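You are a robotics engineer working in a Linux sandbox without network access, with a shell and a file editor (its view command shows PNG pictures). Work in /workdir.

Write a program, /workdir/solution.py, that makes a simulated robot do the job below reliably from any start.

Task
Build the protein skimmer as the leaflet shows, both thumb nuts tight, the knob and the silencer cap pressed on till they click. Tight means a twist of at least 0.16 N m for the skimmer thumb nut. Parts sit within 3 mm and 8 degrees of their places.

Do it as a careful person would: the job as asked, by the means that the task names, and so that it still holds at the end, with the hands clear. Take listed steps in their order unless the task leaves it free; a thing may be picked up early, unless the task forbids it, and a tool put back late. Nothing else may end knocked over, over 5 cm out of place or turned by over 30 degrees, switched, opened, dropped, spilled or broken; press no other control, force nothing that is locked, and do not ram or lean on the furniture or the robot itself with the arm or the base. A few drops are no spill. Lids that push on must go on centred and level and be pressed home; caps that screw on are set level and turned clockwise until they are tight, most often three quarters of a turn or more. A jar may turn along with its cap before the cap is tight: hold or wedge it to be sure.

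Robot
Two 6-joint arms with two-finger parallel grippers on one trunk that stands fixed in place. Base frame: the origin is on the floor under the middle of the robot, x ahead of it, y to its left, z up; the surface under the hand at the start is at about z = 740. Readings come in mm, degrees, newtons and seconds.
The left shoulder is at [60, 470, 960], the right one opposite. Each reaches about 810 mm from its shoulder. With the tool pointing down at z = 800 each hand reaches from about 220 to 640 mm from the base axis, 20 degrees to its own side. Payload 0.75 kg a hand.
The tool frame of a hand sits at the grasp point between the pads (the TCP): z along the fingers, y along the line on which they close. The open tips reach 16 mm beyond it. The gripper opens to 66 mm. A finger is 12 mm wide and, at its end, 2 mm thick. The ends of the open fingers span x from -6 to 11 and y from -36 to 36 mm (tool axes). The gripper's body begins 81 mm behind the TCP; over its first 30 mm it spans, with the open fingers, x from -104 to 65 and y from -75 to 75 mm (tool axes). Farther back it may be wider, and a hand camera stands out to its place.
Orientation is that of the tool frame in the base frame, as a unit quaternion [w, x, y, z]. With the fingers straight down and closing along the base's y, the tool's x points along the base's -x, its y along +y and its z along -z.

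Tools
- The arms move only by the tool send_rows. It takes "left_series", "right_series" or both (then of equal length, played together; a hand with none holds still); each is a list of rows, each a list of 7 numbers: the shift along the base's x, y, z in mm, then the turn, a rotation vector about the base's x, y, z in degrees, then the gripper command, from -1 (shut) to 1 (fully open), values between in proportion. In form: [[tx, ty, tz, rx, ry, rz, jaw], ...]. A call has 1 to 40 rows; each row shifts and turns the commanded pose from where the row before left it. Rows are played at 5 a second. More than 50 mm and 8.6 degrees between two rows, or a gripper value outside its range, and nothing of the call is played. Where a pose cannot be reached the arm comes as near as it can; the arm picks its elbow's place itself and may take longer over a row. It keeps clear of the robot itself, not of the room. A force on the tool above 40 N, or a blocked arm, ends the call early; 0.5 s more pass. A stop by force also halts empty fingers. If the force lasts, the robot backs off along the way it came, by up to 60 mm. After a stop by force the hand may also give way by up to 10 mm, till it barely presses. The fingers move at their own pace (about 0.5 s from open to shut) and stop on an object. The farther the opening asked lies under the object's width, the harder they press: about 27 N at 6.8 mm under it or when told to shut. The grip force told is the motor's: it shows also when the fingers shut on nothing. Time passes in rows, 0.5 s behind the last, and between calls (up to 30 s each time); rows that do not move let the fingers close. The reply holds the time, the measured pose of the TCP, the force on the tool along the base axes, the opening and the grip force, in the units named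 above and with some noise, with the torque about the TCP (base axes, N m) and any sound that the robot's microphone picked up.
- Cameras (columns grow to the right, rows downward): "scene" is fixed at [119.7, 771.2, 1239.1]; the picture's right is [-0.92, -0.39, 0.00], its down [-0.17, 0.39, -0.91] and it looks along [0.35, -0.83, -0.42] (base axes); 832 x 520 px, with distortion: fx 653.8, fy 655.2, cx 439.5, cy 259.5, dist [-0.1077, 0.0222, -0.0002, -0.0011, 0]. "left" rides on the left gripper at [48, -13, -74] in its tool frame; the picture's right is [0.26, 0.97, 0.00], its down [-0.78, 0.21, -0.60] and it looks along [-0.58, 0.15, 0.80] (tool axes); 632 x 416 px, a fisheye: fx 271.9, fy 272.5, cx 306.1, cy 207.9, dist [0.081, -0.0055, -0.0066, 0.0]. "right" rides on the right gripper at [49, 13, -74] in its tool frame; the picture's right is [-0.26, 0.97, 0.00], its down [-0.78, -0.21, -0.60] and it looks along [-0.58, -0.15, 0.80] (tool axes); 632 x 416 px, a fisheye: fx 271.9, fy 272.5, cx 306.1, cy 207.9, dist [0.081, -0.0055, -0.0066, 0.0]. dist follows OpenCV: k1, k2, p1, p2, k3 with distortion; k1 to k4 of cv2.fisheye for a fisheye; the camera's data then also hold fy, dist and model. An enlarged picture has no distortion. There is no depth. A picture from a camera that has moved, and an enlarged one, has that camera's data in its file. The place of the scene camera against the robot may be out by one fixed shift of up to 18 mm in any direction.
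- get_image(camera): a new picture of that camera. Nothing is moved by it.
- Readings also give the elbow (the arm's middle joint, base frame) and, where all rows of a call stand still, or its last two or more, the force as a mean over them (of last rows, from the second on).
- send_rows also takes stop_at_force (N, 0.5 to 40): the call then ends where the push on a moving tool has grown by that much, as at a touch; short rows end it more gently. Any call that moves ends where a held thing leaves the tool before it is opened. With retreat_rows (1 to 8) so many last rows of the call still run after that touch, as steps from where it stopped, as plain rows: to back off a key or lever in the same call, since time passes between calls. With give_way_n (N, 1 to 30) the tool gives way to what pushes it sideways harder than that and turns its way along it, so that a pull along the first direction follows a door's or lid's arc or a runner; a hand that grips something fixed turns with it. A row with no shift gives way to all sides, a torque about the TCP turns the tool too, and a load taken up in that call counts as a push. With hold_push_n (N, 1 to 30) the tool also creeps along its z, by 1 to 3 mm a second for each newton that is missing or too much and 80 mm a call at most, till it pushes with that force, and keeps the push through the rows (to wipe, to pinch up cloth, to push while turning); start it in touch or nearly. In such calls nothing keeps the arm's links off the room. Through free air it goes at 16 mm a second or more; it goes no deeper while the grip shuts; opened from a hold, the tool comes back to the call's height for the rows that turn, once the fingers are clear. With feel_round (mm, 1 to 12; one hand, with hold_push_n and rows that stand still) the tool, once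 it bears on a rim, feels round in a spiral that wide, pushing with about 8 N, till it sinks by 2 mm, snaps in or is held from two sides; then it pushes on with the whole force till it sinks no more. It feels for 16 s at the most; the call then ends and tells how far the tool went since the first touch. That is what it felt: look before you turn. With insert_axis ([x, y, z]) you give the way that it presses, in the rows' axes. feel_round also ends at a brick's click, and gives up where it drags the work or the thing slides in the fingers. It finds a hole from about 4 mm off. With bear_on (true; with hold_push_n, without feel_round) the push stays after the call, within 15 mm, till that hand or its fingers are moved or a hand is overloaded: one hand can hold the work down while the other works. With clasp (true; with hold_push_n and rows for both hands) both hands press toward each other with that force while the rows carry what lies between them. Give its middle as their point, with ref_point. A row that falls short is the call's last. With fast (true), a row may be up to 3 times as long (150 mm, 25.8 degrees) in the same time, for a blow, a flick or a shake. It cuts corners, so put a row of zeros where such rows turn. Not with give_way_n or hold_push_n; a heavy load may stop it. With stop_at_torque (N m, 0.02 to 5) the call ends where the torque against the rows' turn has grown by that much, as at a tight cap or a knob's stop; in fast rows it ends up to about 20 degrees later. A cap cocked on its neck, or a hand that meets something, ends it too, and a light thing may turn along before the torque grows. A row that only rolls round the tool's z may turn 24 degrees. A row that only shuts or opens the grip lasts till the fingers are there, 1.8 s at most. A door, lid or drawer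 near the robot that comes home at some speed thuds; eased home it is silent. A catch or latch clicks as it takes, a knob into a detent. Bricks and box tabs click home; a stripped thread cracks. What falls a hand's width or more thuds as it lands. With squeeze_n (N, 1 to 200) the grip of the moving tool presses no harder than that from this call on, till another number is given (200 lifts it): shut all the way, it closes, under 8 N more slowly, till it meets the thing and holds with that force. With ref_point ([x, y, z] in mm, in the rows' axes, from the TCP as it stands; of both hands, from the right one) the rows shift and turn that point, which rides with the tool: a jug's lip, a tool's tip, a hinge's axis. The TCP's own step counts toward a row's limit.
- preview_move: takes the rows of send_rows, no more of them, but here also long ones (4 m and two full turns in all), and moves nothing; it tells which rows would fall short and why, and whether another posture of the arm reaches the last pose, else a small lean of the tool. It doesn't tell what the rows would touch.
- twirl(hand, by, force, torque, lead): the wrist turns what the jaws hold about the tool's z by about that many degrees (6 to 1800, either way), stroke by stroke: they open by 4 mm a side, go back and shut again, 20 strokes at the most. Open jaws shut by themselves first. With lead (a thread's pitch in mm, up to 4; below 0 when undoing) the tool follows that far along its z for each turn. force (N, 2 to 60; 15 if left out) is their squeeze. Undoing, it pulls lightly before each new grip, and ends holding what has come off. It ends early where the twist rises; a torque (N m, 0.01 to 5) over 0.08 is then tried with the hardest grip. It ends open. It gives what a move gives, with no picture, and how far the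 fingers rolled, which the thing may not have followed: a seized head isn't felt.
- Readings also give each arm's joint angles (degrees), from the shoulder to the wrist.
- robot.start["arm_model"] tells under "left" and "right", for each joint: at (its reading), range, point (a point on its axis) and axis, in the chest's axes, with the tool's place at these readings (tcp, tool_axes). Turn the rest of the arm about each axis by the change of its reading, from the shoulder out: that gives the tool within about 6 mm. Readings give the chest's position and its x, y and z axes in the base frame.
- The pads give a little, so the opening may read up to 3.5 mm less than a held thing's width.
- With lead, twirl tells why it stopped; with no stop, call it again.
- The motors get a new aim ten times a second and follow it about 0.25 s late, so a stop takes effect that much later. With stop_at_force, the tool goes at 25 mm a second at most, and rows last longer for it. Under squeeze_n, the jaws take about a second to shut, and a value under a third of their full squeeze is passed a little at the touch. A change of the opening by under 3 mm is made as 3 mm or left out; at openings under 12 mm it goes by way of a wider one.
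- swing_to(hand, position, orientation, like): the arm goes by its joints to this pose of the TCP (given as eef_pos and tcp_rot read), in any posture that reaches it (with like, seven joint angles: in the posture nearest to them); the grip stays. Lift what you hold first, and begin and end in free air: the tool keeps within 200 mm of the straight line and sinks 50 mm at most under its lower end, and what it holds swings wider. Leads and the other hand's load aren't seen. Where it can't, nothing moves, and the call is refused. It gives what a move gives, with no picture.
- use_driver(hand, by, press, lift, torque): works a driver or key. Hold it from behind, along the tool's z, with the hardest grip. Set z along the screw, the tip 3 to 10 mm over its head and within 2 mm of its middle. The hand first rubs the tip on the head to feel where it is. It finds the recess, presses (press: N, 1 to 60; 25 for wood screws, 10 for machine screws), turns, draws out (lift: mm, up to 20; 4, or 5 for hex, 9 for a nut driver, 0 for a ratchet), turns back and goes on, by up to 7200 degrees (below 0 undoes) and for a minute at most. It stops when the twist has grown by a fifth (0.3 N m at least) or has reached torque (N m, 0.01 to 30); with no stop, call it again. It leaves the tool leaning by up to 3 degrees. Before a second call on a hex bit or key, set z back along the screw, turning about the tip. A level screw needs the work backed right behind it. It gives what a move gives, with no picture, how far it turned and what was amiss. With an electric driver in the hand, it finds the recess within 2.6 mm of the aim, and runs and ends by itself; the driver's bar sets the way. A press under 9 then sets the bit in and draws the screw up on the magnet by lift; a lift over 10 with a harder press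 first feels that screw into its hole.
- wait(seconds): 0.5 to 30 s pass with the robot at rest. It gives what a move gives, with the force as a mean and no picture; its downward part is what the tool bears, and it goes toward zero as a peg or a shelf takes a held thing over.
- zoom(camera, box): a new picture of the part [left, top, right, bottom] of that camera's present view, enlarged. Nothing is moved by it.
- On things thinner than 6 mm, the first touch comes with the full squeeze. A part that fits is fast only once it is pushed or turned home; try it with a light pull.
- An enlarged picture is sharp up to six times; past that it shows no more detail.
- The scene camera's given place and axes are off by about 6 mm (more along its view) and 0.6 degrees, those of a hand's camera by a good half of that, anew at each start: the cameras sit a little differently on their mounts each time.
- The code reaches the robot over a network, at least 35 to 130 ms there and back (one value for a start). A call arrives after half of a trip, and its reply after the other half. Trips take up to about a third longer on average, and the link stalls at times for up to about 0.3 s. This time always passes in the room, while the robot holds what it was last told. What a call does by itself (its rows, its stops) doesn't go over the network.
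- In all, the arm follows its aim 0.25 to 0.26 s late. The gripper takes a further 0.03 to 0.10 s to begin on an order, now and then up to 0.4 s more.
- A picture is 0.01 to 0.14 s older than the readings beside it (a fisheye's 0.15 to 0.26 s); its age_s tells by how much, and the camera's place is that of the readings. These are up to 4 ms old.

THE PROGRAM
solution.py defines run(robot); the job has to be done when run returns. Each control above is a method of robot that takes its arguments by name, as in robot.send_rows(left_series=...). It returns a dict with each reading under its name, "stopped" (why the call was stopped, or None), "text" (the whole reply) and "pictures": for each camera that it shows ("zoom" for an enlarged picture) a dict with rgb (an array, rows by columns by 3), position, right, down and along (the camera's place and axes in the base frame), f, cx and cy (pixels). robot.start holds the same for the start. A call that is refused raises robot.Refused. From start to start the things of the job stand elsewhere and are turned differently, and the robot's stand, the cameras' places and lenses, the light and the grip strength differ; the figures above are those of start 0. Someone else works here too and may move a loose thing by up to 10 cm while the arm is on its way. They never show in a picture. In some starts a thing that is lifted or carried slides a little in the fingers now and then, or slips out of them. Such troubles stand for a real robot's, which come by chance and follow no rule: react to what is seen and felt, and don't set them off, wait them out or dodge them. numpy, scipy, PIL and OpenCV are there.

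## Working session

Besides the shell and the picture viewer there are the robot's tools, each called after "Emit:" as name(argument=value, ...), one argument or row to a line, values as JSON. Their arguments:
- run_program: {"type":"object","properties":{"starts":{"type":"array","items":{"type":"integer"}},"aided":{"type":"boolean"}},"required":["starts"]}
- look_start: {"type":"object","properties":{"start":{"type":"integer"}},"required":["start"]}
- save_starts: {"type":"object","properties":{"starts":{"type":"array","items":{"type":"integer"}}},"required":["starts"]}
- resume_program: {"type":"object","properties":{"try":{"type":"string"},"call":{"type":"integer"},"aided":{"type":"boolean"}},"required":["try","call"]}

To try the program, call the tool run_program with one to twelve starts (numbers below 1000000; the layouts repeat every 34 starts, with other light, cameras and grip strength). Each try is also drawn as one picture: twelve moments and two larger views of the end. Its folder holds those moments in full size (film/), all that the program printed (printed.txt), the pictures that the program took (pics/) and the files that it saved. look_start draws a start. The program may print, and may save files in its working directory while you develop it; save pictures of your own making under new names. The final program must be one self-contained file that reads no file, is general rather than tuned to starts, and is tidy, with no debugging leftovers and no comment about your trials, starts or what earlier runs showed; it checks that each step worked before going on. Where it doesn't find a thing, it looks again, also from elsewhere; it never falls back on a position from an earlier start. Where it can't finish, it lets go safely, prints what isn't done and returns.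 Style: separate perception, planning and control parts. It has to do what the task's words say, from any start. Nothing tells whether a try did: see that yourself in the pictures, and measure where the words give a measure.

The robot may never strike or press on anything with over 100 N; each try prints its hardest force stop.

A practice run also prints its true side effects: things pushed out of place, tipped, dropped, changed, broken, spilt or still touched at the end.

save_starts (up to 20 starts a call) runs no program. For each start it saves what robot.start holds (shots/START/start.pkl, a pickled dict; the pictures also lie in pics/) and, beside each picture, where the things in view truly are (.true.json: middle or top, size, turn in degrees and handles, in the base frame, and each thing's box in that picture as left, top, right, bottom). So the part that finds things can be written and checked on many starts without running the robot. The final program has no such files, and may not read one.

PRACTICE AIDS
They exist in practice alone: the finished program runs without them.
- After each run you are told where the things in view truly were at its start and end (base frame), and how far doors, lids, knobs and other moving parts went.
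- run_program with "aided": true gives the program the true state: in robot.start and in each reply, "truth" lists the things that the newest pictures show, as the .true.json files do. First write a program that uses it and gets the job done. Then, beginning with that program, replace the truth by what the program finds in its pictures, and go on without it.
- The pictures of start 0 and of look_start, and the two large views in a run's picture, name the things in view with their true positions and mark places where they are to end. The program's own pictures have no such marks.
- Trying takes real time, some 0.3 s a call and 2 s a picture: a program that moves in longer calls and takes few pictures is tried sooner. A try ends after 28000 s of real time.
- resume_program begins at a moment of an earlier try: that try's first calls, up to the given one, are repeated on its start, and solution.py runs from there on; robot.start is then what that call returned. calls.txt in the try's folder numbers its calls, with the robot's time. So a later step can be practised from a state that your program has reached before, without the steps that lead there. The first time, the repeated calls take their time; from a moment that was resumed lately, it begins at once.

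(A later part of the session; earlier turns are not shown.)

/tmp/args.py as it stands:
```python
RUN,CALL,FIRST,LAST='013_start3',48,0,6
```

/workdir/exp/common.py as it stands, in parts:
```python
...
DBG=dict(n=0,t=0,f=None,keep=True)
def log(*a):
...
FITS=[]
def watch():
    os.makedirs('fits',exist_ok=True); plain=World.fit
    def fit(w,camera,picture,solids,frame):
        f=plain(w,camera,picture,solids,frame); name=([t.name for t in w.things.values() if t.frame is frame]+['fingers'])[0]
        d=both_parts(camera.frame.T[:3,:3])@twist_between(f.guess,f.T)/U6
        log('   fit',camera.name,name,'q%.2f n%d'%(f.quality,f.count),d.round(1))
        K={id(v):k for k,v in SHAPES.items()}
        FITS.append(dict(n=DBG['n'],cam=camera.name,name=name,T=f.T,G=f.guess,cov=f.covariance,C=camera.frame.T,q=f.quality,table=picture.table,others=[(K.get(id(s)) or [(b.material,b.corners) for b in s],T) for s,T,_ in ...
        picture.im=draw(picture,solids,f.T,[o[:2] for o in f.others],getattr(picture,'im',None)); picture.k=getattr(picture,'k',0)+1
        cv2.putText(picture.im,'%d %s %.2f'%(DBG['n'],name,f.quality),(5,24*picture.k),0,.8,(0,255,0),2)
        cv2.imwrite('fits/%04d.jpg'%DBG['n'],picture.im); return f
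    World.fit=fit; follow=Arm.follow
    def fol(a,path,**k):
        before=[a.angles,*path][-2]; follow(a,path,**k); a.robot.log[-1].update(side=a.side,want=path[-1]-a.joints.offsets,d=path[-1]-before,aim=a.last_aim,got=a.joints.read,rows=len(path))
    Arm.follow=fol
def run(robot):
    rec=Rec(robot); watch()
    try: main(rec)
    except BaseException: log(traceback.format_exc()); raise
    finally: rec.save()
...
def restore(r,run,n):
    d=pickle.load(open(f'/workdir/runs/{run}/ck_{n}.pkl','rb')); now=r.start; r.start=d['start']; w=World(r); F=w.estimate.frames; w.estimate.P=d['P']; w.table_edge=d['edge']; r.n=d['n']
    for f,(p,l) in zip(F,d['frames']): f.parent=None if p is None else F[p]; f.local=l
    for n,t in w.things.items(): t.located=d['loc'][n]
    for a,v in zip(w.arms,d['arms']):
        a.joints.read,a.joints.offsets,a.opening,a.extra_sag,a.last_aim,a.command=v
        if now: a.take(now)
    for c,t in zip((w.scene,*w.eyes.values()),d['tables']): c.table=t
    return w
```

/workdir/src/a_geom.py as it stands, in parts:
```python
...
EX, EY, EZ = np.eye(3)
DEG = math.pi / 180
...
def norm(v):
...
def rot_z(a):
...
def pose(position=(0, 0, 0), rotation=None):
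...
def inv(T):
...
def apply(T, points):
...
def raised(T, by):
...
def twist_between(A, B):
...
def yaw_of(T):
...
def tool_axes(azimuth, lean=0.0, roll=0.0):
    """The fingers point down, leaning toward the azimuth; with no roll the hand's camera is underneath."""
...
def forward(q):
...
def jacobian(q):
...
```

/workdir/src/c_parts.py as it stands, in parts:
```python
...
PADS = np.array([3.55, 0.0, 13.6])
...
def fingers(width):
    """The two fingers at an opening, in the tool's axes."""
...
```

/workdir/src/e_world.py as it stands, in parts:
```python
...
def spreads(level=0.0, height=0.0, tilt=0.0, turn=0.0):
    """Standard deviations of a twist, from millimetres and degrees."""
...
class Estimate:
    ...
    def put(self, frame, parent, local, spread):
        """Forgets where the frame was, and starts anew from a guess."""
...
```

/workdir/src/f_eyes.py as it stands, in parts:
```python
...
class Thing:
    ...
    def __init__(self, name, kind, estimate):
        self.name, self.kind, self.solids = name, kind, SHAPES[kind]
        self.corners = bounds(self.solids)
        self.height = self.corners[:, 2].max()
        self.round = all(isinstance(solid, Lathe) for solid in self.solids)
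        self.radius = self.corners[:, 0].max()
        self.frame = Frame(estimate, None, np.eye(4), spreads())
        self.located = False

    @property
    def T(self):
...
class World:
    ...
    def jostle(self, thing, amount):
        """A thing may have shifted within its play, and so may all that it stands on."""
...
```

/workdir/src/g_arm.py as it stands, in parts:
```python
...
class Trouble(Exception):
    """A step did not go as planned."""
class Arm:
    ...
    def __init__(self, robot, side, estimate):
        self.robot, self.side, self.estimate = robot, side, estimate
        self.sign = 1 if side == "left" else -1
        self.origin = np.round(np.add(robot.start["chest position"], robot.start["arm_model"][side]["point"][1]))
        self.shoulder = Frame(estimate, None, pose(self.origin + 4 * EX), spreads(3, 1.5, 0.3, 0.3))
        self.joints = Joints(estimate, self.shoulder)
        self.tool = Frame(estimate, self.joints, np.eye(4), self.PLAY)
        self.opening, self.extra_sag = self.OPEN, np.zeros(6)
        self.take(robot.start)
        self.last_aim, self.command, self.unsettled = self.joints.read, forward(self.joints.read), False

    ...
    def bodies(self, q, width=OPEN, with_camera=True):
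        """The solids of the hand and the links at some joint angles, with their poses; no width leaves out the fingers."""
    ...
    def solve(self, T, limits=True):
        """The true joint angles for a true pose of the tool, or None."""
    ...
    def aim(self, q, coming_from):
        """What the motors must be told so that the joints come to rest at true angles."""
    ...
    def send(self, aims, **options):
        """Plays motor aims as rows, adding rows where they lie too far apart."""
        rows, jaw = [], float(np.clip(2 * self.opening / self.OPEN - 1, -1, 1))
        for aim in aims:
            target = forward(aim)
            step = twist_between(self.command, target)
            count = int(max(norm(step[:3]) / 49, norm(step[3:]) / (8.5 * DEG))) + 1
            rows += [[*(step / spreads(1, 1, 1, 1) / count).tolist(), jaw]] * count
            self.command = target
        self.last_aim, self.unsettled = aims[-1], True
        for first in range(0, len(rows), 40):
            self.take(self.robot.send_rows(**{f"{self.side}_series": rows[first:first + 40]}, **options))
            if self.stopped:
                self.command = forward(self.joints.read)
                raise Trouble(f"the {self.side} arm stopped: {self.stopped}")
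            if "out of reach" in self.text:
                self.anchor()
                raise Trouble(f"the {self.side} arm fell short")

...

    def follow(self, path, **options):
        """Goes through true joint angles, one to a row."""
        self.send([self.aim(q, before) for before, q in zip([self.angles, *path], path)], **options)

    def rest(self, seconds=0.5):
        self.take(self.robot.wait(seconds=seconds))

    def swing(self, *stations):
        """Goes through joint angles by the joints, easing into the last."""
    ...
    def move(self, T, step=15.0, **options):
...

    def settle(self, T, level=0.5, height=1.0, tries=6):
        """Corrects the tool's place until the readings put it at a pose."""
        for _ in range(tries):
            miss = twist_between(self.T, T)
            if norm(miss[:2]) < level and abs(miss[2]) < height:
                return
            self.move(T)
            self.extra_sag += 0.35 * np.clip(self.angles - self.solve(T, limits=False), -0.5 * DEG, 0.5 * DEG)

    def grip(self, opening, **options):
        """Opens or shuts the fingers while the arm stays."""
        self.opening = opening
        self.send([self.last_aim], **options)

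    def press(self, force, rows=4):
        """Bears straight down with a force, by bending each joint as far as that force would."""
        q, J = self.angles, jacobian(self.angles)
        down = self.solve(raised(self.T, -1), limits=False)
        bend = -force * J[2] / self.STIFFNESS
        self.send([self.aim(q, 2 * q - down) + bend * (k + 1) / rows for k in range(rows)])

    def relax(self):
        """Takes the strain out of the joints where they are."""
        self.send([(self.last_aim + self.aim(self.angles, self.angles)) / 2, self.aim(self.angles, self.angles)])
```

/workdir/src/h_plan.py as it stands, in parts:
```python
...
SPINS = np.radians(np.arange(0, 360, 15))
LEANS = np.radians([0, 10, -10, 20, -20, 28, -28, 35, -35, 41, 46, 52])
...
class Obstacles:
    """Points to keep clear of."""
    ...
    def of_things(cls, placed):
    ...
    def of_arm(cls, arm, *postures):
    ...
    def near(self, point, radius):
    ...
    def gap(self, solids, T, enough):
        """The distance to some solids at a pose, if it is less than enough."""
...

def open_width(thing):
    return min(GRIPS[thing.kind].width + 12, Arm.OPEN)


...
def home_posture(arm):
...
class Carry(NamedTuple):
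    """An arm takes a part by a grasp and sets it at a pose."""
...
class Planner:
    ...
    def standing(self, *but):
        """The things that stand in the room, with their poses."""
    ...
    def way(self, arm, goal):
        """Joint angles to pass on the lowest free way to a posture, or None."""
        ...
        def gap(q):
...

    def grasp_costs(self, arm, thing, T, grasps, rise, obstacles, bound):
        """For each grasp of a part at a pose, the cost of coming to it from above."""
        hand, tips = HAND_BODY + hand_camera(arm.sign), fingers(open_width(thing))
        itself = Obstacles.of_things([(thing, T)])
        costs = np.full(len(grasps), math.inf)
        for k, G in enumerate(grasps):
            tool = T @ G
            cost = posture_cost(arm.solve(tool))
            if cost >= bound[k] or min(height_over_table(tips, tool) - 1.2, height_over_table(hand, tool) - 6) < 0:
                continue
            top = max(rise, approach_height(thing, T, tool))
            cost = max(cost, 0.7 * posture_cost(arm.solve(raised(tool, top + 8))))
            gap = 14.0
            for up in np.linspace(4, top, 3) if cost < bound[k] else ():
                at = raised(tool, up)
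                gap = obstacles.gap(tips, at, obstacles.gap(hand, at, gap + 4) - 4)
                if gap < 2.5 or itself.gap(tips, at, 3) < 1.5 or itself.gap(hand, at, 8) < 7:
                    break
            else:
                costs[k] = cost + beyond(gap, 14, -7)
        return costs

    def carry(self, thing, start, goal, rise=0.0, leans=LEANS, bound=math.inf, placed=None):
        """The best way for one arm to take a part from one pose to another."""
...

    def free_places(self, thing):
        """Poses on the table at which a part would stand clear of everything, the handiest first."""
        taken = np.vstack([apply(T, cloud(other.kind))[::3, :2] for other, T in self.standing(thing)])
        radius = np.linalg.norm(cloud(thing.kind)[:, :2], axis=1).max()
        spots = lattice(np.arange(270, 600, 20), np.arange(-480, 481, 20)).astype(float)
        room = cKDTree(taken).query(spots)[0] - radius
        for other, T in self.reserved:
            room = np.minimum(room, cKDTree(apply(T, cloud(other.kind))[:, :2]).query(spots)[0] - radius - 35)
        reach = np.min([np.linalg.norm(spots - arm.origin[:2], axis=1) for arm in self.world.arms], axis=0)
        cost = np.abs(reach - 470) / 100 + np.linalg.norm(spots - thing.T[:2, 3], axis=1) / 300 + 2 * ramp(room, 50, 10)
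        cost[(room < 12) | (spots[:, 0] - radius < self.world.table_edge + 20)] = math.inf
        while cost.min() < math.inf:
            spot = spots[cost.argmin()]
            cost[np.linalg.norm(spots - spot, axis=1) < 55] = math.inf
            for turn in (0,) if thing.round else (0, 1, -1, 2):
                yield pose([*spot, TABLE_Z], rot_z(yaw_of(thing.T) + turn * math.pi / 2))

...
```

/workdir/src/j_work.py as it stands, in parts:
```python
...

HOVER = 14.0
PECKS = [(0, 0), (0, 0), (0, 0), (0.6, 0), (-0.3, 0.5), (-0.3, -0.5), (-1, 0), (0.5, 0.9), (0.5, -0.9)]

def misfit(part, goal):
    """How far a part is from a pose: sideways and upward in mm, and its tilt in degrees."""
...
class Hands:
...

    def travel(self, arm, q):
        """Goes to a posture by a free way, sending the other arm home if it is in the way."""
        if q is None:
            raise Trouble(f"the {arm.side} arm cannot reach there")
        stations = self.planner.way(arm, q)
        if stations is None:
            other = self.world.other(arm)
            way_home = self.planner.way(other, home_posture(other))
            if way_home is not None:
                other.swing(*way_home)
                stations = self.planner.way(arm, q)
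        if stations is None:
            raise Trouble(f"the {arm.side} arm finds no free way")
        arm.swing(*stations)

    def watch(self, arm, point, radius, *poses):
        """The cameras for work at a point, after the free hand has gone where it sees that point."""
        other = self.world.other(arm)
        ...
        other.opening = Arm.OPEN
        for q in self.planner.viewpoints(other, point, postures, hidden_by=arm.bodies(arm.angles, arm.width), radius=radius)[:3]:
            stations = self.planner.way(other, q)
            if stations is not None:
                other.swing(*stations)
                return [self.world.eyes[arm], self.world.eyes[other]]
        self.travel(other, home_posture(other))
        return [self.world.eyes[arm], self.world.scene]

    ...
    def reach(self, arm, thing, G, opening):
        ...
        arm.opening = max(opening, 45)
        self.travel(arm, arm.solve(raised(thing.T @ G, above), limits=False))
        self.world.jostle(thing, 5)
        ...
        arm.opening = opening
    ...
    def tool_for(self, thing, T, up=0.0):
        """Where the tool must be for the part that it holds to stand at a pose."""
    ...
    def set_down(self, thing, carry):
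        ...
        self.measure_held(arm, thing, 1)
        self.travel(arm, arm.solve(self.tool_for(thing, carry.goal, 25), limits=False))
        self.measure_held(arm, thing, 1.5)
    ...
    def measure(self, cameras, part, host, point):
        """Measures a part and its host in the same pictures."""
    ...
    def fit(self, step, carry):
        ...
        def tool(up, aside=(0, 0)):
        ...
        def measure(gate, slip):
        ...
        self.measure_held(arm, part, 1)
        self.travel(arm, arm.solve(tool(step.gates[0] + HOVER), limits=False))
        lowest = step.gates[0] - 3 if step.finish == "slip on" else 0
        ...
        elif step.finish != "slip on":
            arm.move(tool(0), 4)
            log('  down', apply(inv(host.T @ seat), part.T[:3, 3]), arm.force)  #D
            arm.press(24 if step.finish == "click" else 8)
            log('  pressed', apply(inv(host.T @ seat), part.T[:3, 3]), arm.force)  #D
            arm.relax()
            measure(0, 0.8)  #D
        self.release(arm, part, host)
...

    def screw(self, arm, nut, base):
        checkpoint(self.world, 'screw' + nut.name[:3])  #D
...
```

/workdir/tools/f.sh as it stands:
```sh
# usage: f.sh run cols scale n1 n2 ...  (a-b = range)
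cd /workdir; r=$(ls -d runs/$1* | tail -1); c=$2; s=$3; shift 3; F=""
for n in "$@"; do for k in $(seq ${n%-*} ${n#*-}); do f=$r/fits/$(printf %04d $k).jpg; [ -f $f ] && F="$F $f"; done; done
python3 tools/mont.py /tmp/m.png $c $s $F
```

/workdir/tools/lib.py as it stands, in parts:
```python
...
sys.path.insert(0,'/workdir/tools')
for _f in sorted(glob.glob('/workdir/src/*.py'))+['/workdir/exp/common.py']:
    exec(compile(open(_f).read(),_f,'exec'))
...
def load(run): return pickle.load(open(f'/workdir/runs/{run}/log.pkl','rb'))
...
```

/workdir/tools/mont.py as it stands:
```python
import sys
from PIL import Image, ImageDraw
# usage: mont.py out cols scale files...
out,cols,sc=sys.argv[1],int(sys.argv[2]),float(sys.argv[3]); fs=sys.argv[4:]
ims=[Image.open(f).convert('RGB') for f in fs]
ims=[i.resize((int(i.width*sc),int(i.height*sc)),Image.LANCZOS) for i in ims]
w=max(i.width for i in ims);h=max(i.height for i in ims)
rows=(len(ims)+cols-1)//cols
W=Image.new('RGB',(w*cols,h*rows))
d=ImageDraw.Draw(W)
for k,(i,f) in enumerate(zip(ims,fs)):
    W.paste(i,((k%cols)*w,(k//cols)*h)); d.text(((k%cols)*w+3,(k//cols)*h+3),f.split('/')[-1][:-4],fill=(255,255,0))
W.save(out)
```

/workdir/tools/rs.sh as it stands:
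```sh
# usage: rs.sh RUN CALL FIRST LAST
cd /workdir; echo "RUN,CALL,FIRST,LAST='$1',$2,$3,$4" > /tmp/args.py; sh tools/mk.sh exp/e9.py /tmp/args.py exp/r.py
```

View /tmp/m.png

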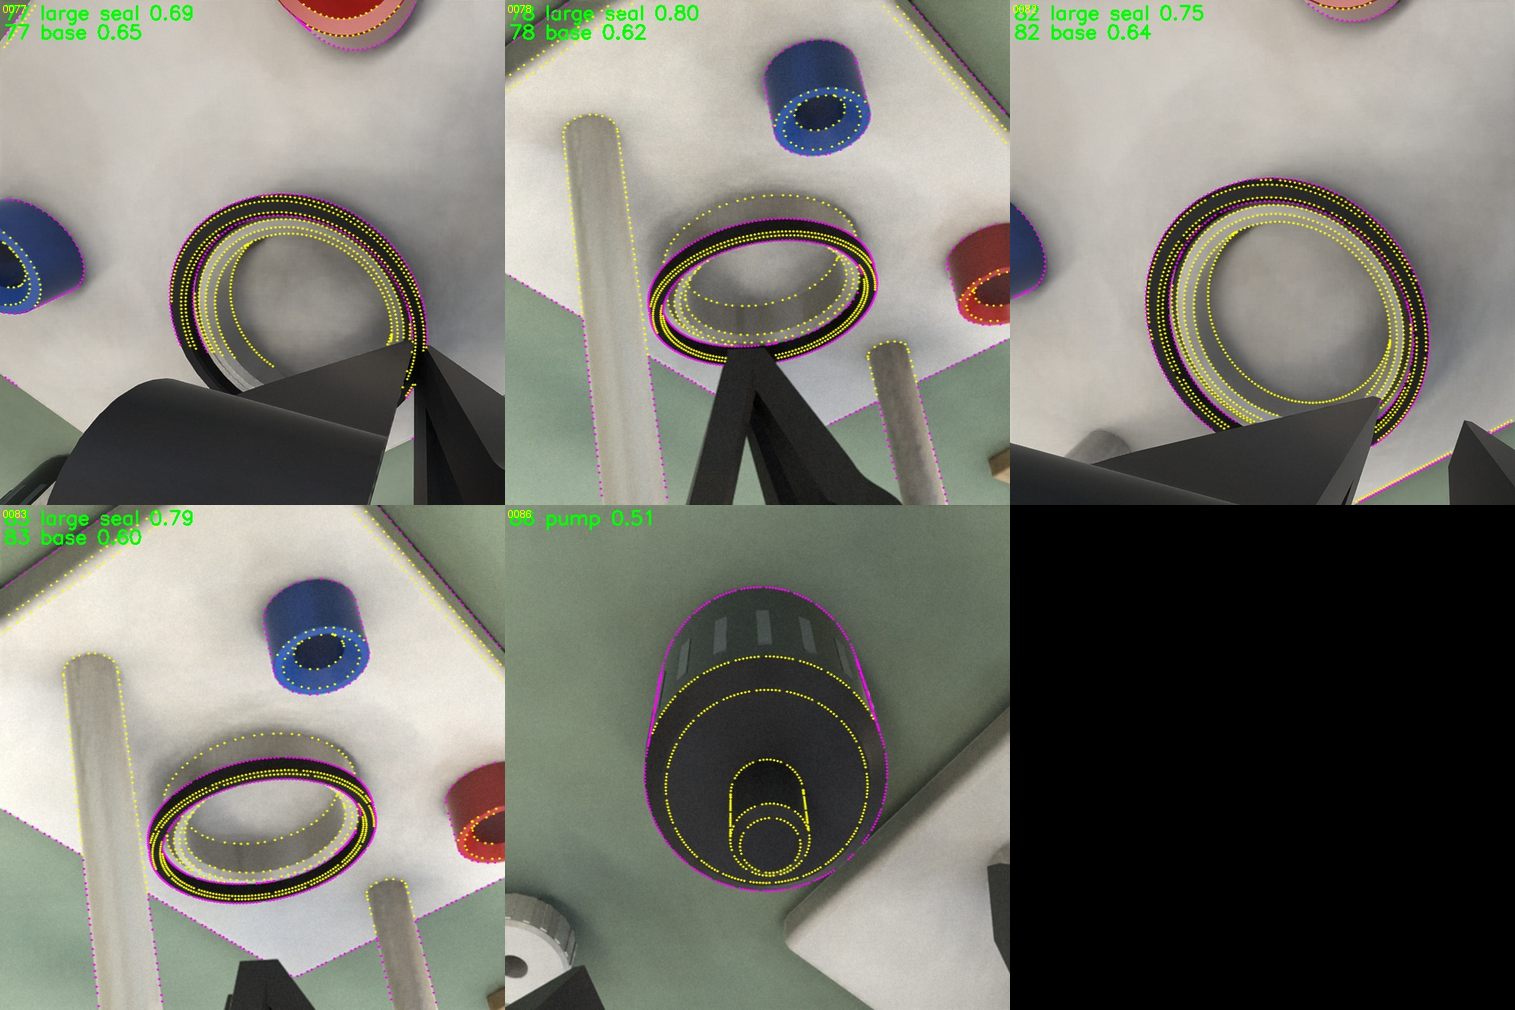

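```bash
cd /workdir; python3 - <<'E'
import sys; sys.path.insert(0,'/workdir/tools')
from lib import *
for e in load('014_start3'):
    if 84<=e['n']<=96 and e['call']=='send_rows':
        r=e['rep']; print(e['n'],r['right_eef_pos'],r['right_force'],(e['got']-e['aim'])/DEG,r['left_eef_pos'],r['left_force'])
print(r['text'][:200],'...',r['text'][-420:])
E
```

```text
84 [328.9, -122.4, 837.2] [-5.4, -6.9, 0.7] [0.47 0.22 0.81 0.05 0.22 0.01] [334.5, 7.9, 809.2] [-0.3, -1.7, -3.7]
87 [334.2, -116.0, 829.7] [-1.0, 1.1, 10.5] [ 0.34 -0.55 -0.83  0.01 -0.01  0.36] [337.1, 10.7, 809.1] [2.6, -3.6, -6.5]
88 [334.2, -115.9, 829.3] [-1.6, 0.7, 10.5] [ 0.31 -0.5  -0.83  0.53 -0.3   0.05] [336.9, 11.0, 808.8] [2.5, -4.0, -7.9]
89 [334.4, -116.1, 828.7] [2.1, 6.2, 12.1] [ 0.31 -0.65 -0.87  0.61 -0.66 -0.51] [336.4, 11.2, 808.6] [1.4, -2.5, -8.5]
90 [334.4, -116.8, 828.3] [1.6, 2.8, 12.2] [ 0.35 -0.82 -1.    0.33 -0.76 -0.59] [336.0, 11.3, 808.3] [2.9, -2.7, -8.3]
91 [334.1, -117.4, 828.2] [0.5, 3.0, 13.4] [ 0.45 -1.   -1.16 -0.32 -0.79 -0.39] [335.4, 11.6, 807.9] [0.8, -2.1, -9.4]
92 [332.6, -117.1, 827.7] [0.3, 2.6, 14.4] [ 0.52 -1.14 -1.32  0.12 -0.74 -0.26] [334.8, 11.9, 807.2] [0.4, -1.7, -10.4]
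93 [332.4, -117.5, 826.4] [-1.7, 1.4, 16.4] [ 0.6  -1.15 -1.49  0.38 -0.76 -0.71] [334.2, 12.3, 806.4] [1.3, -1.9, -10.7]
94 [337.4, -109.2, 807.9] [-2.0, 1.0, 27.9] [ 0.87 -2.94 -2.01  0.14 -1.27 -0.41] [333.1, 20.4, 793.8] [1.1, -0.9, -19.3]
95 [337.3, -109.5, 807.1] [-4.1, -0.1, 28.6] [ 0.9  -2.85 -1.99  0.35 -1.51 -0.39] [332.8, 20.7, 793.2] [0.4, -0.2, -18.1]
96 [336.8, -109.8, 806.7] [-3.1, 0.8, 27.1] [ 1.06 -2.99 -2.16  0.29 -1.58 -0.23] [332.5, 20.8, 792.5] [0.3, -1.3, -18.9]
time: 142.7
left_eef_pos: [332.5, 20.8, 792.5]
left_tcp_rot: [-0.002, 0.398, 0.917, -0.011]
left_force: [0.3, -1.3, -18.9]
left_ft_torque: [2.08, 1.21, 0.07]
left_grip_width: 15.6
left_gripper_force:  ... ht_tcp_rot: [0.115, -0.451, 0.882, 0.068]
right_force: [-3.1, 0.8, 27.1]
right_ft_torque: [1.51, -1.36, 0.09]
right_grip_width: 52.0
right_gripper_force: 0.0
right_joint angles: [51.8, 25.6, 0.0, 107.7, 3.0, 31.5, -4.7]
right_elbow: [173.0, -325.9, 1204.9]
right joints allow a turn about the tool's z of: [180.0, -170.0]
chest position: [-0.1, 0.1, 959.9]
chest axes: [[1.0, 0.0, 0.0], [0.0, 1.0, 0.0], [0.0, 0.0, 1.0]]
```

```bash
cd /workdir; python3 - <<'E'
s=open('src/g_arm.py').read()
a=s.index("    def follow("); b=s.index("    def rest(")
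s=s[:a]+'''    def follow(self, path, push=0.0, **options):
        """Goes through true joint angles, one to a row; to push down, each joint is bent as far as that force bends it."""
        pushes = np.linspace(self.push, push, len(path) + 1)[1:]
        self.push = push
        self.send([self.aim(q, before) - force * jacobian(q)[2] / self.STIFFNESS
                   for before, q, force in zip([self.angles, *path], path, pushes)], **options)

'''+s[b:]
a=s.index("    def settle(")
s=s[:a]+'''    def settle(self, T, level=0.5, height=1.0, tries=6):
        """Corrects the tool's place until the readings put it at a pose."""
        for _ in range(tries):
            miss = twist_between(self.T, T)
            if norm(miss[:2]) < level and abs(miss[2]) < height:
                return
            self.move(T)
            if min(norm(miss[:3]), norm(twist_between(self.T, T)[:3])) > 5:
                self.relax()
                raise Trouble(f"the {self.side} hand met something")
            error = np.clip(self.angles - self.solve(T, limits=False), -0.4 * DEG, 0.4 * DEG)
            self.extra_sag = np.clip(self.extra_sag + 0.3 * error, -0.7 * DEG, 0.7 * DEG)

    def grip(self, opening, **options):
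        """Opens or shuts the fingers while the arm stays."""
        self.opening = opening
        self.send([self.last_aim], **options)

    def press(self, force):
        self.move(raised(self.T, -1), 0.3, push=force)

    def relax(self):
        """Takes the strain out of the joints where they are."""
        self.follow([self.angles] * 2)
'''
s=s.replace("self.opening, self.extra_sag = self.OPEN, np.zeros(6)","self.opening, self.push, self.extra_sag = self.OPEN, 0.0, np.zeros(6)")
s=s.replace("                self.command = forward(self.joints.read)\n","                self.last_aim, self.command, self.push = self.joints.read, forward(self.joints.read), 0.0\n")
open('src/g_arm.py','w').write(s)

s=open('src/f_eyes.py').read()
s=s.replace('''        self.radius = self.corners[:, 0].max()
''','''        self.radius = self.corners[:, 0].max()
        on_top = [r for solid in self.solids if isinstance(solid, Lathe) for r, z in solid.a if z == self.height]
        self.rim = sum(on_top) / 2
''')
open('src/f_eyes.py','w').write(s)

s=open('src/h_plan.py').read()
s=s.replace('''def open_width(thing):''','''def touch(thing, spin, lean):
    """The tool's pose in a part's axes with the fingertips resting on its top."""
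    R = tool_axes(spin, lean)
    return pose(thing.height * EZ - R @ (PADS + [5 * np.sign(lean), 0, 2]), R)


def touch_width(thing):
    return 2 * thing.rim - 1.7


def open_width(thing):''')
s=s.replace("def grasp_costs(self, arm, thing, T, grasps, rise, obstacles, bound):","def grasp_costs(self, arm, thing, T, grasps, rise, obstacles, bound, opening=None):").replace("fingers(open_width(thing))\n","fingers(opening or open_width(thing))\n")
s=s.replace('''    def free_places(''','''    def push(self, thing, goal):
        """The best way to push a part down to a pose with the fingertips."""
        obstacles, best = Obstacles.of_things(self.standing(thing)).near(goal[:3, 3], 260), Carry()
        for lean, arm in itertools.product(LEANS[:7], self.world.arms):
            touches = [touch(thing, spin, lean) for spin in SPINS]
            own = (lean / (20 * DEG)) ** 2 + np.array([norm(twist_between(arm.T, goal @ G) / spreads(300, 300, 180, 180))
                                                       for G in touches])
            costs = own + self.grasp_costs(arm, thing, goal, touches, thing.T[2, 3] - goal[2, 3] + 24, obstacles,
                                           best.cost - own, touch_width(thing) + 5)
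            if costs.min() < best.cost:
                best = Carry(costs.min(), arm, touches[costs.argmin()], goal)
        return best

    def crowded(self, arm, poses):
        """Whether the other arm is too near for the tool to go to some poses."""
        other = self.world.other(arm)
        neighbour = Obstacles.of_arm(other, other.angles)
        postures = [arm.solve(T, limits=False) for T in poses]
        return any(neighbour.gap(*body, 35) < 35 for q in postures if q is not None for body in arm.bodies(q))

    def free_places(''')
open('src/h_plan.py','w').write(s)

s=open('src/j_work.py').read()
a=s.index("    def travel("); b=s.index("    def watch(")
s=s[:a]+'''    def go(self, arm, q):
        """Goes to a posture, if there is a free way."""
        stations = None if q is None else self.planner.way(arm, q)
        if stations is not None:
            arm.swing(*stations)
        return stations is not None

    def go_home(self, arm):
        if not self.go(arm, home_posture(arm)):
            raise Trouble(f"the {arm.side} arm finds no free way back")

    def travel(self, arm, T, *later):
        """Goes to a pose, first sending the other arm home if it is in the way there or at some later poses."""
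        q = arm.solve(T, limits=False)
        if self.planner.crowded(arm, [T, *later]) or not self.go(arm, q):
            self.go_home(self.world.other(arm))
            if not self.go(arm, q):
                raise Trouble(f"the {arm.side} arm finds no free way")

'''+s[b:]
s=s.replace('''            stations = self.planner.way(other, q)
            if stations is not None:
                other.swing(*stations)
                return''','''            if self.go(other, q):
                return''').replace("self.travel(other, home_posture(other))","self.go_home(other)")
s=s.replace("self.travel(arm, arm.solve(raised(thing.T @ G, above), limits=False))","self.travel(arm, raised(thing.T @ G, above), thing.T @ G)")
s=s.replace("self.travel(arm, arm.solve(self.tool_for(thing, carry.goal, 25), limits=False))","self.travel(arm, self.tool_for(thing, carry.goal, 25), self.tool_for(thing, carry.goal))")
s=s.replace("self.travel(arm, arm.solve(tool(step.gates[0] + HOVER), limits=False))","self.travel(arm, tool(step.gates[0] + HOVER))")
s=s.replace('''            arm.move(tool(0), 4)
            log('  down', apply(inv(host.T @ seat), part.T[:3, 3]), arm.force)  #D
            arm.press(24 if step.finish == "click" else 8)
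            log('  pressed', apply(inv(host.T @ seat), part.T[:3, 3]), arm.force)  #D
            arm.relax()
''','''            self.sink(arm, tool(0), 24 if step.finish == "click" else 6)
''')
s=s.replace('''    def screw(self''','''        if misfit(part, host.T @ seat)[1] > 1.2:
            self.push(step)

    def sink(self, arm, T, last_push):
        """Goes down to a pose, pushing harder while it is held back."""
        push = 0
        while (left := arm.T[2, 3] - T[2, 3]) > 0.7 and push <= HARDEST_PUSH:
            stride = min(left, 10)
            arm.move(raised(T, left - stride), 2.6, push=push)
            log('  sink', push, arm.T[:3, 3] - T[:3, 3], arm.force)  #D
            if arm.T[2, 3] - T[2, 3] > left - 0.5 * stride:
                push += 5
        arm.press(max(arm.push, last_push))
        log('  pressed', arm.push, arm.T[:3, 3] - T[:3, 3], arm.force)  #D
        arm.relax()

    def push(self, step):
        """Pushes a part down to its seat with the fingertips."""
        part, host = self.world.things[step.part], self.world.things[step.host]
        seat = pose(step.seat, rot_z(yaw_of(part.T) - yaw_of(host.T)))
        _, arm, G, _ = self.planner.push(part, host.T @ seat)
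        if arm is None:
            raise Trouble(f"no hand can push the {part.name}")
        proud = misfit(part, host.T @ seat)[1]
        log('push', part.name, arm.side, 'lean %.0f' % math.degrees(math.atan2(-G[2, 0], -G[2, 2])))  #D
        arm.opening = touch_width(part)
        self.travel(arm, raised(host.T @ seat @ G, proud + 22), host.T @ seat @ G)
        cameras = self.watch(arm, part.T[:3, 3], part.radius, host.T @ seat @ G)
        arm.move(raised(host.T @ seat @ G, proud + 5), 6)
        self.measure(cameras, part, host, part.T[:3, 3])
        arm.settle(raised(host.T @ seat @ G, proud + 2.5), 0.4, 1)
        log('  width', arm.width)  #D
        self.sink(arm, host.T @ seat @ G, 24 if step.finish == "click" else 6)
        self.estimate.put(part.frame, host.frame, raised(seat, (arm.T @ inv(G))[2, 3] - (host.T @ seat)[2, 3]), spreads(0.5, 1.5, 2, 0))
        self.measure(cameras, part, host, part.T[:3, 3])  #D
        arm.move(raised(host.T @ seat @ G, proud + 24), 8)
        self.world.jostle(part, 5)
        self.measure(cameras, part, host, part.T[:3, 3])
        log('PUSHED', part.name, apply(inv(host.T @ seat), part.T[:3, 3]), 'tilt %.1f' % misfit(part, host.T @ seat)[2])  #D

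    def screw(self''').replace("HOVER = 14.0\n","HOVER, HARDEST_PUSH = 14.0, 25.0\n").replace("[2])  #D\n\n        if misfit","[2])  #D\n        if misfit")
open('src/j_work.py','w').write(s)
s=open('exp/common.py').read()
s=s.replace("; r.n=d['n']","; r.n=DBG['n']=d['n']")
s=s.replace("    except BaseException: log(traceback.format_exc()); raise","    except BaseException: log(traceback.format_exc()); raise SystemExit(1)")
open('exp/common.py','w').write(s)
E
cat > tools/l.sh <<'E'
# usage: l.sh RUN [from [to]] : log without fit lines (F=1 with)
cd /workdir; r=$(ls -d runs/$1* | tail -1); awk -v a=${2:-0} -v b=${3:-99999} '$1>=a && $1<=b || !/^[0-9]+ [0-9]+\|/' $r/dbg.txt | { [ -n "$F" ] && cat || grep -v '   fit '; } | grep -v '^ *[~^]*$' | tr -s ' ' | cut -c1-${W:-150}
E
sh tools/rs.sh 013_start3 48 0 6
```

```text
(no output)
```

Emit:
resume_program(
  try="013_start3",
  call=48,
)

```text
start 3: the program crashed; ended at 362 s after 257 calls; force stops 0; side effects: sk head is still touched; picture: runs/015_start3/film.png
truly, at the start (base frame, mm): skimmer base middle [405.0, 3.0, 812.0], turned -170.0 degrees; large seal middle [278.0, 281.0, 759.0], turned -80.0 degrees; skimmer pump middle [330.0, -129.0, 768.0], turned -18.0 degrees; bubble plate middle [416.0, 174.0, 746.0], turned 84.0 degrees; body tube middle [558.0, 72.0, 795.0], turned 22.0 degrees; cone plate middle [585.0, 306.0, 765.0], turned 169.0 degrees; outlet pipe middle [556.0, -178.0, 823.0], turned -96.0 degrees; air pipe middle [550.0, -228.0, 820.0], turned -96.0 degrees; air silencer middle [461.0, -208.0, 758.0], turned 146.0 degrees; silencer foam middle [487.0, -105.0, 756.0], turned 20.0 degrees; neck tube middle [632.0, -297.0, 772.0], turned -82.0 degrees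; small seal middle [292.0, 203.0, 759.0], turned -80.0 degrees; collection cup middle [392.0, -288.0, 770.0], turned -70.0 degrees; cup lid middle [301.0, -297.0, 753.0], turned -97.0 degrees; skimmer thumb nut middle [474.0, 114.0, 748.0], turned 1.0 degrees; skimmer thumb nut middle [408.0, -137.0, 748.0], turned -145.0 degrees
truly, at the end (base frame, mm): skimmer base middle [306.0, -1.0, 812.0], turned 90.0 degrees; large seal middle [316.0, -1.0, 754.0], turned -40.0 degrees; skimmer pump middle [316.0, 0.0, 780.0], turned 0.0 degrees; bubble plate middle [316.0, -1.0, 798.0], turned 47.0 degrees; body tube middle [316.0, -1.0, 812.0], turned 0.0 degrees; cone plate middle [299.0, -3.0, 923.0], turned 90.0 degrees; outlet pipe middle [556.0, -178.0, 823.0], turned -96.0 degrees; air pipe middle [550.0, -228.0, 820.0], turned -96.0 degrees; air silencer middle [461.0, -208.0, 758.0], turned 146.0 degrees; silencer foam middle [487.0, -105.0, 756.0], turned 20.0 degrees; neck tube middle [632.0, -297.0, 772.0], turned -82.0 degrees; small seal middle [292.0, 203.0, 759.0], turned -80.0 degrees; collection cup middle [392.0, -288.0, 770.0], turned -70.0 degrees; cup lid middle [301.0, -297.0, 753.0], turned -97.0 degrees; skimmer thumb nut middle [474.0, 114.0, 748.0], turned 1.0 degrees; skimmer thumb nut middle [408.0, -137.0, 748.0], turned -145.0 degrees
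```

```bash
cd /workdir; sh tools/l.sh 015
```

```text
48 0| CHECKPOINT 0 large seal
48 0| pick large seal left lean 0 cost 2.1
55 90| at [-0.21 0.55 -0.33 0.17 0.21 -0.2 ]
56 91| width 2.9
65 105| measured [ 1.83 22.77 0.2 ] F [-0.9 1. 3.2]
69 109| measured [ 1.15 12.57 0.12] F [-0.3 -1.6 3.5]
75 114| aligned [-0.2 0.3 12.4]
76 116| probed [-0.5 0.28 9.48] [ 0.4 -0.8 8.7]
79 117| measured [0.4 9.4 0.11] F [1. 0.1 9.4]
84 121| DONE large seal [0.25 0.29 8.91] tilt 0.1
84 121| push large seal left lean -28
96 135| width 54.3
97 136| sink 0 [0.04 0.47 2.04] [ 6.3 -6.4 5. ]
98 137| sink 0 [-0.03 0.6 0.46] [-0.8 3.3 6.2]
99 138| pressed 6 [0.37 0.46 0.23] [-0.3 -0.1 12.2]
107 144| PUSHED large seal [ 0.38 -0.06 4.92] tilt 10.0
107 144| CHECKPOINT 1 pump
107 144| pick pump right lean 10 cost 1.0
119 160| at [-0.19 0.17 0.14 0.06 0.1 -0.1 ]
120 161| width 38.7
128 172| measured [ 2.71 22.84 0.32] F [0.6 1.4 1.6]
132 176| measured [ 2.92 12.03 0.12] F [0.4 2. 2.3]
138 182| aligned [ 0.56 1.17 13.98]
139 183| probed [-0.03 -0.01 7.91] [1.1 1.6 3.9]
142 184| measured [0.39 6.6 0.55] F [0.1 1.9 2.4]
143 186| sink 0 [-0.42 -0.5 0.11] [0.3 0.5 5.4]
144 188| pressed 6 [-0.33 -0.4 0. ] [1.7 1.7 8.6]
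148 190| measured [0.84 0.22 0.36] F [ 2. 2.9 -3.7]
153 195| DONE pump [0.04 0.92 0.2 ] tilt 0.3
153 195| CHECKPOINT 2 bubble plate
153 195| pick bubble plate left lean 0 cost 0.1
162 212| at [ 0.09 0.01 0.03 0.03 -0.07 -0.11]
163 214| width 46.0
171 224| measured [ 3.64 28.84 1.78] F [ 0.2 -1.1 2.4]
175 227| measured [ 1.73 19. 0.39] F [-7.5 11. 0.5]
177 229| aligned [-0.22 0.12 18.17]
178 231| probed [-0.09 0.41 11.95] [-0.1 -1.5 2.9]
181 232| measured [ 0.7 11. 0.58] F [-1.7 3.4 1.7]
182 234| sink 0 [ 0.2 -0.22 1.61] [ 1.8 -4.6 5.7]
183 235| sink 0 [ 0.76 -0.41 1.96] [ 5.7 -7. -2.5]
184 235| sink 5 [ 0.89 -0.51 1.58] [ 1.4 -1.4 10.3]
185 236| sink 10 [-0.34 0.11 0.33] [ 2.9 -6. 13.9]
186 238| pressed 10 [-0.37 0.13 0.21] [-0.8 -0.8 13.6]
190 240| measured [0.77 0.67 1.36] F [ 3.3 -2.5 -0.1]
195 244| DONE bubble plate [ 0.18 -1.06 0.46] tilt 2.3
195 244| CHECKPOINT 3 body tube
195 244| pick body tube left lean 20 cost 0.5
204 256| at [-0.05 0.39 -0.18 -0.09 -0.1 0.19]
205 257| width 56.7
213 269| measured [ 3.04 58.8 0.43] F [0. 0. 2.6]
217 272| measured [ 1.06 48.28 0.35] F [ 1.4 -0.2 2.5]
221 277| aligned [ 0.07 0.47 49.27]
222 278| probed [-0.88 1.16 41.48] [ 1.2 -2. 2. ]
225 279| measured [ 0.57 41.34 0.3 ] F [ 0.3 -1.3 2.8]
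229 283| measured [1.02 9.63 0.34] F [ 0.5 -2.4 4.1]
235 290| aligned [ 0.49 -0.7 8.96]
236 291| probed [ 1.54 -2.95 3.68] [ 2. -1.5 6.4]
239 292| measured [0.82 3.89 1.61] F [0.4 1. 3.9]
243 296| measured [0.82 6.08 0.46] F [ 4.6 -10.1 -3.8]
249 302| aligned [-0.61 1.31 7.67]
250 303| probed [-0.56 0.13 3.04] [-0.4 1.4 5. ]
253 304| measured [0.74 2.91 0.96] F [-0.5 0.9 4. ]
254 306| sink 0 [ 0.05 -0.21 2.76] [ 4. -8.5 0. ]
255 307| sink 5 [0.39 0.14 1.69] [-0.9 -0.7 7.9]
256 308| sink 10 [-0.23 0.12 -0.01] [-1.4 4. 9.6]
257 310| pressed 10 [-0.28 0.36 -0.13] [ 1. -2. 12.1]
261 312| measured [1.4 4.59 1. ] F [ 0.5 0.8 -1.1]
266 317| DONE body tube [0.32 0.04 5.07] tilt 0.3
266 317| push body tube left lean 0
274 327| width 52.9
275 329| sink 0 [0.1 0.13 0.33] [ 0.9 -1.9 5.8]
276 330| pressed 6 [0.38 0.03 0.1 ] [ 4.5 -6.2 12. ]
284 336| PUSHED body tube [ 0.42 -1.36 0.32] tilt 0.9
284 336| CHECKPOINT 4 cone plate
284 336| pick cone plate left lean 0 cost 0.0
296 350| at [ 0.69 -0.79 1.67 -0.24 -0.15 0.13]
297 351| width 35.5
305 361| Traceback (most recent call last):
 File "solution.py", line 1799, in run
 try: main(rec)
 File "solution.py", line 1865, in main
 w=restore(r,RUN,CALL); P=Planner(w); H=Hands(w,P); steps(w,P,H,FIRST,LAST)
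 File "solution.py", line 1858, in steps
 if len(cs)==1: H.fit(st,cs[0]); break
 File "solution.py", line 1671, in fit
 measure(step.gates[0], 1.5)
 File "solution.py", line 1662, in measure
 self.measure(cameras, part, host, apply(host.T @ seat, gate * EZ))
 File "solution.py", line 1649, in measure
 raise Trouble(f"the {thing.name} is not seen where it should be")
<run_path>.Trouble: the base is not seen where it should be
```

```bash
cd /workdir; F=1 sh tools/l.sh 015 298 305 | head -6; sh tools/f.sh 015 4 0.75 102 103 107 194 195 239 304 305
```

```text
300 353| fit left cone plate q0.80 n450 [-0.6 -0.7 0.4 -0.2 0. 0. ]
304 361| fit left cone plate q0.78 n450 [-0. 0. 0. 0. 0.1 -0. ]
304 361| fit left base q0.00 n0 [0. 0. 0. 0. 0. 0.]
305 361| fit right cone plate q0.75 n450 [ 0.1 0.9 0.4 -0.1 -0.1 0. ]
305 361| fit right base q0.24 n161 [-0.3 0.3 -0. -0. 0. 0. ]
305 361| Traceback (most recent call last):
```

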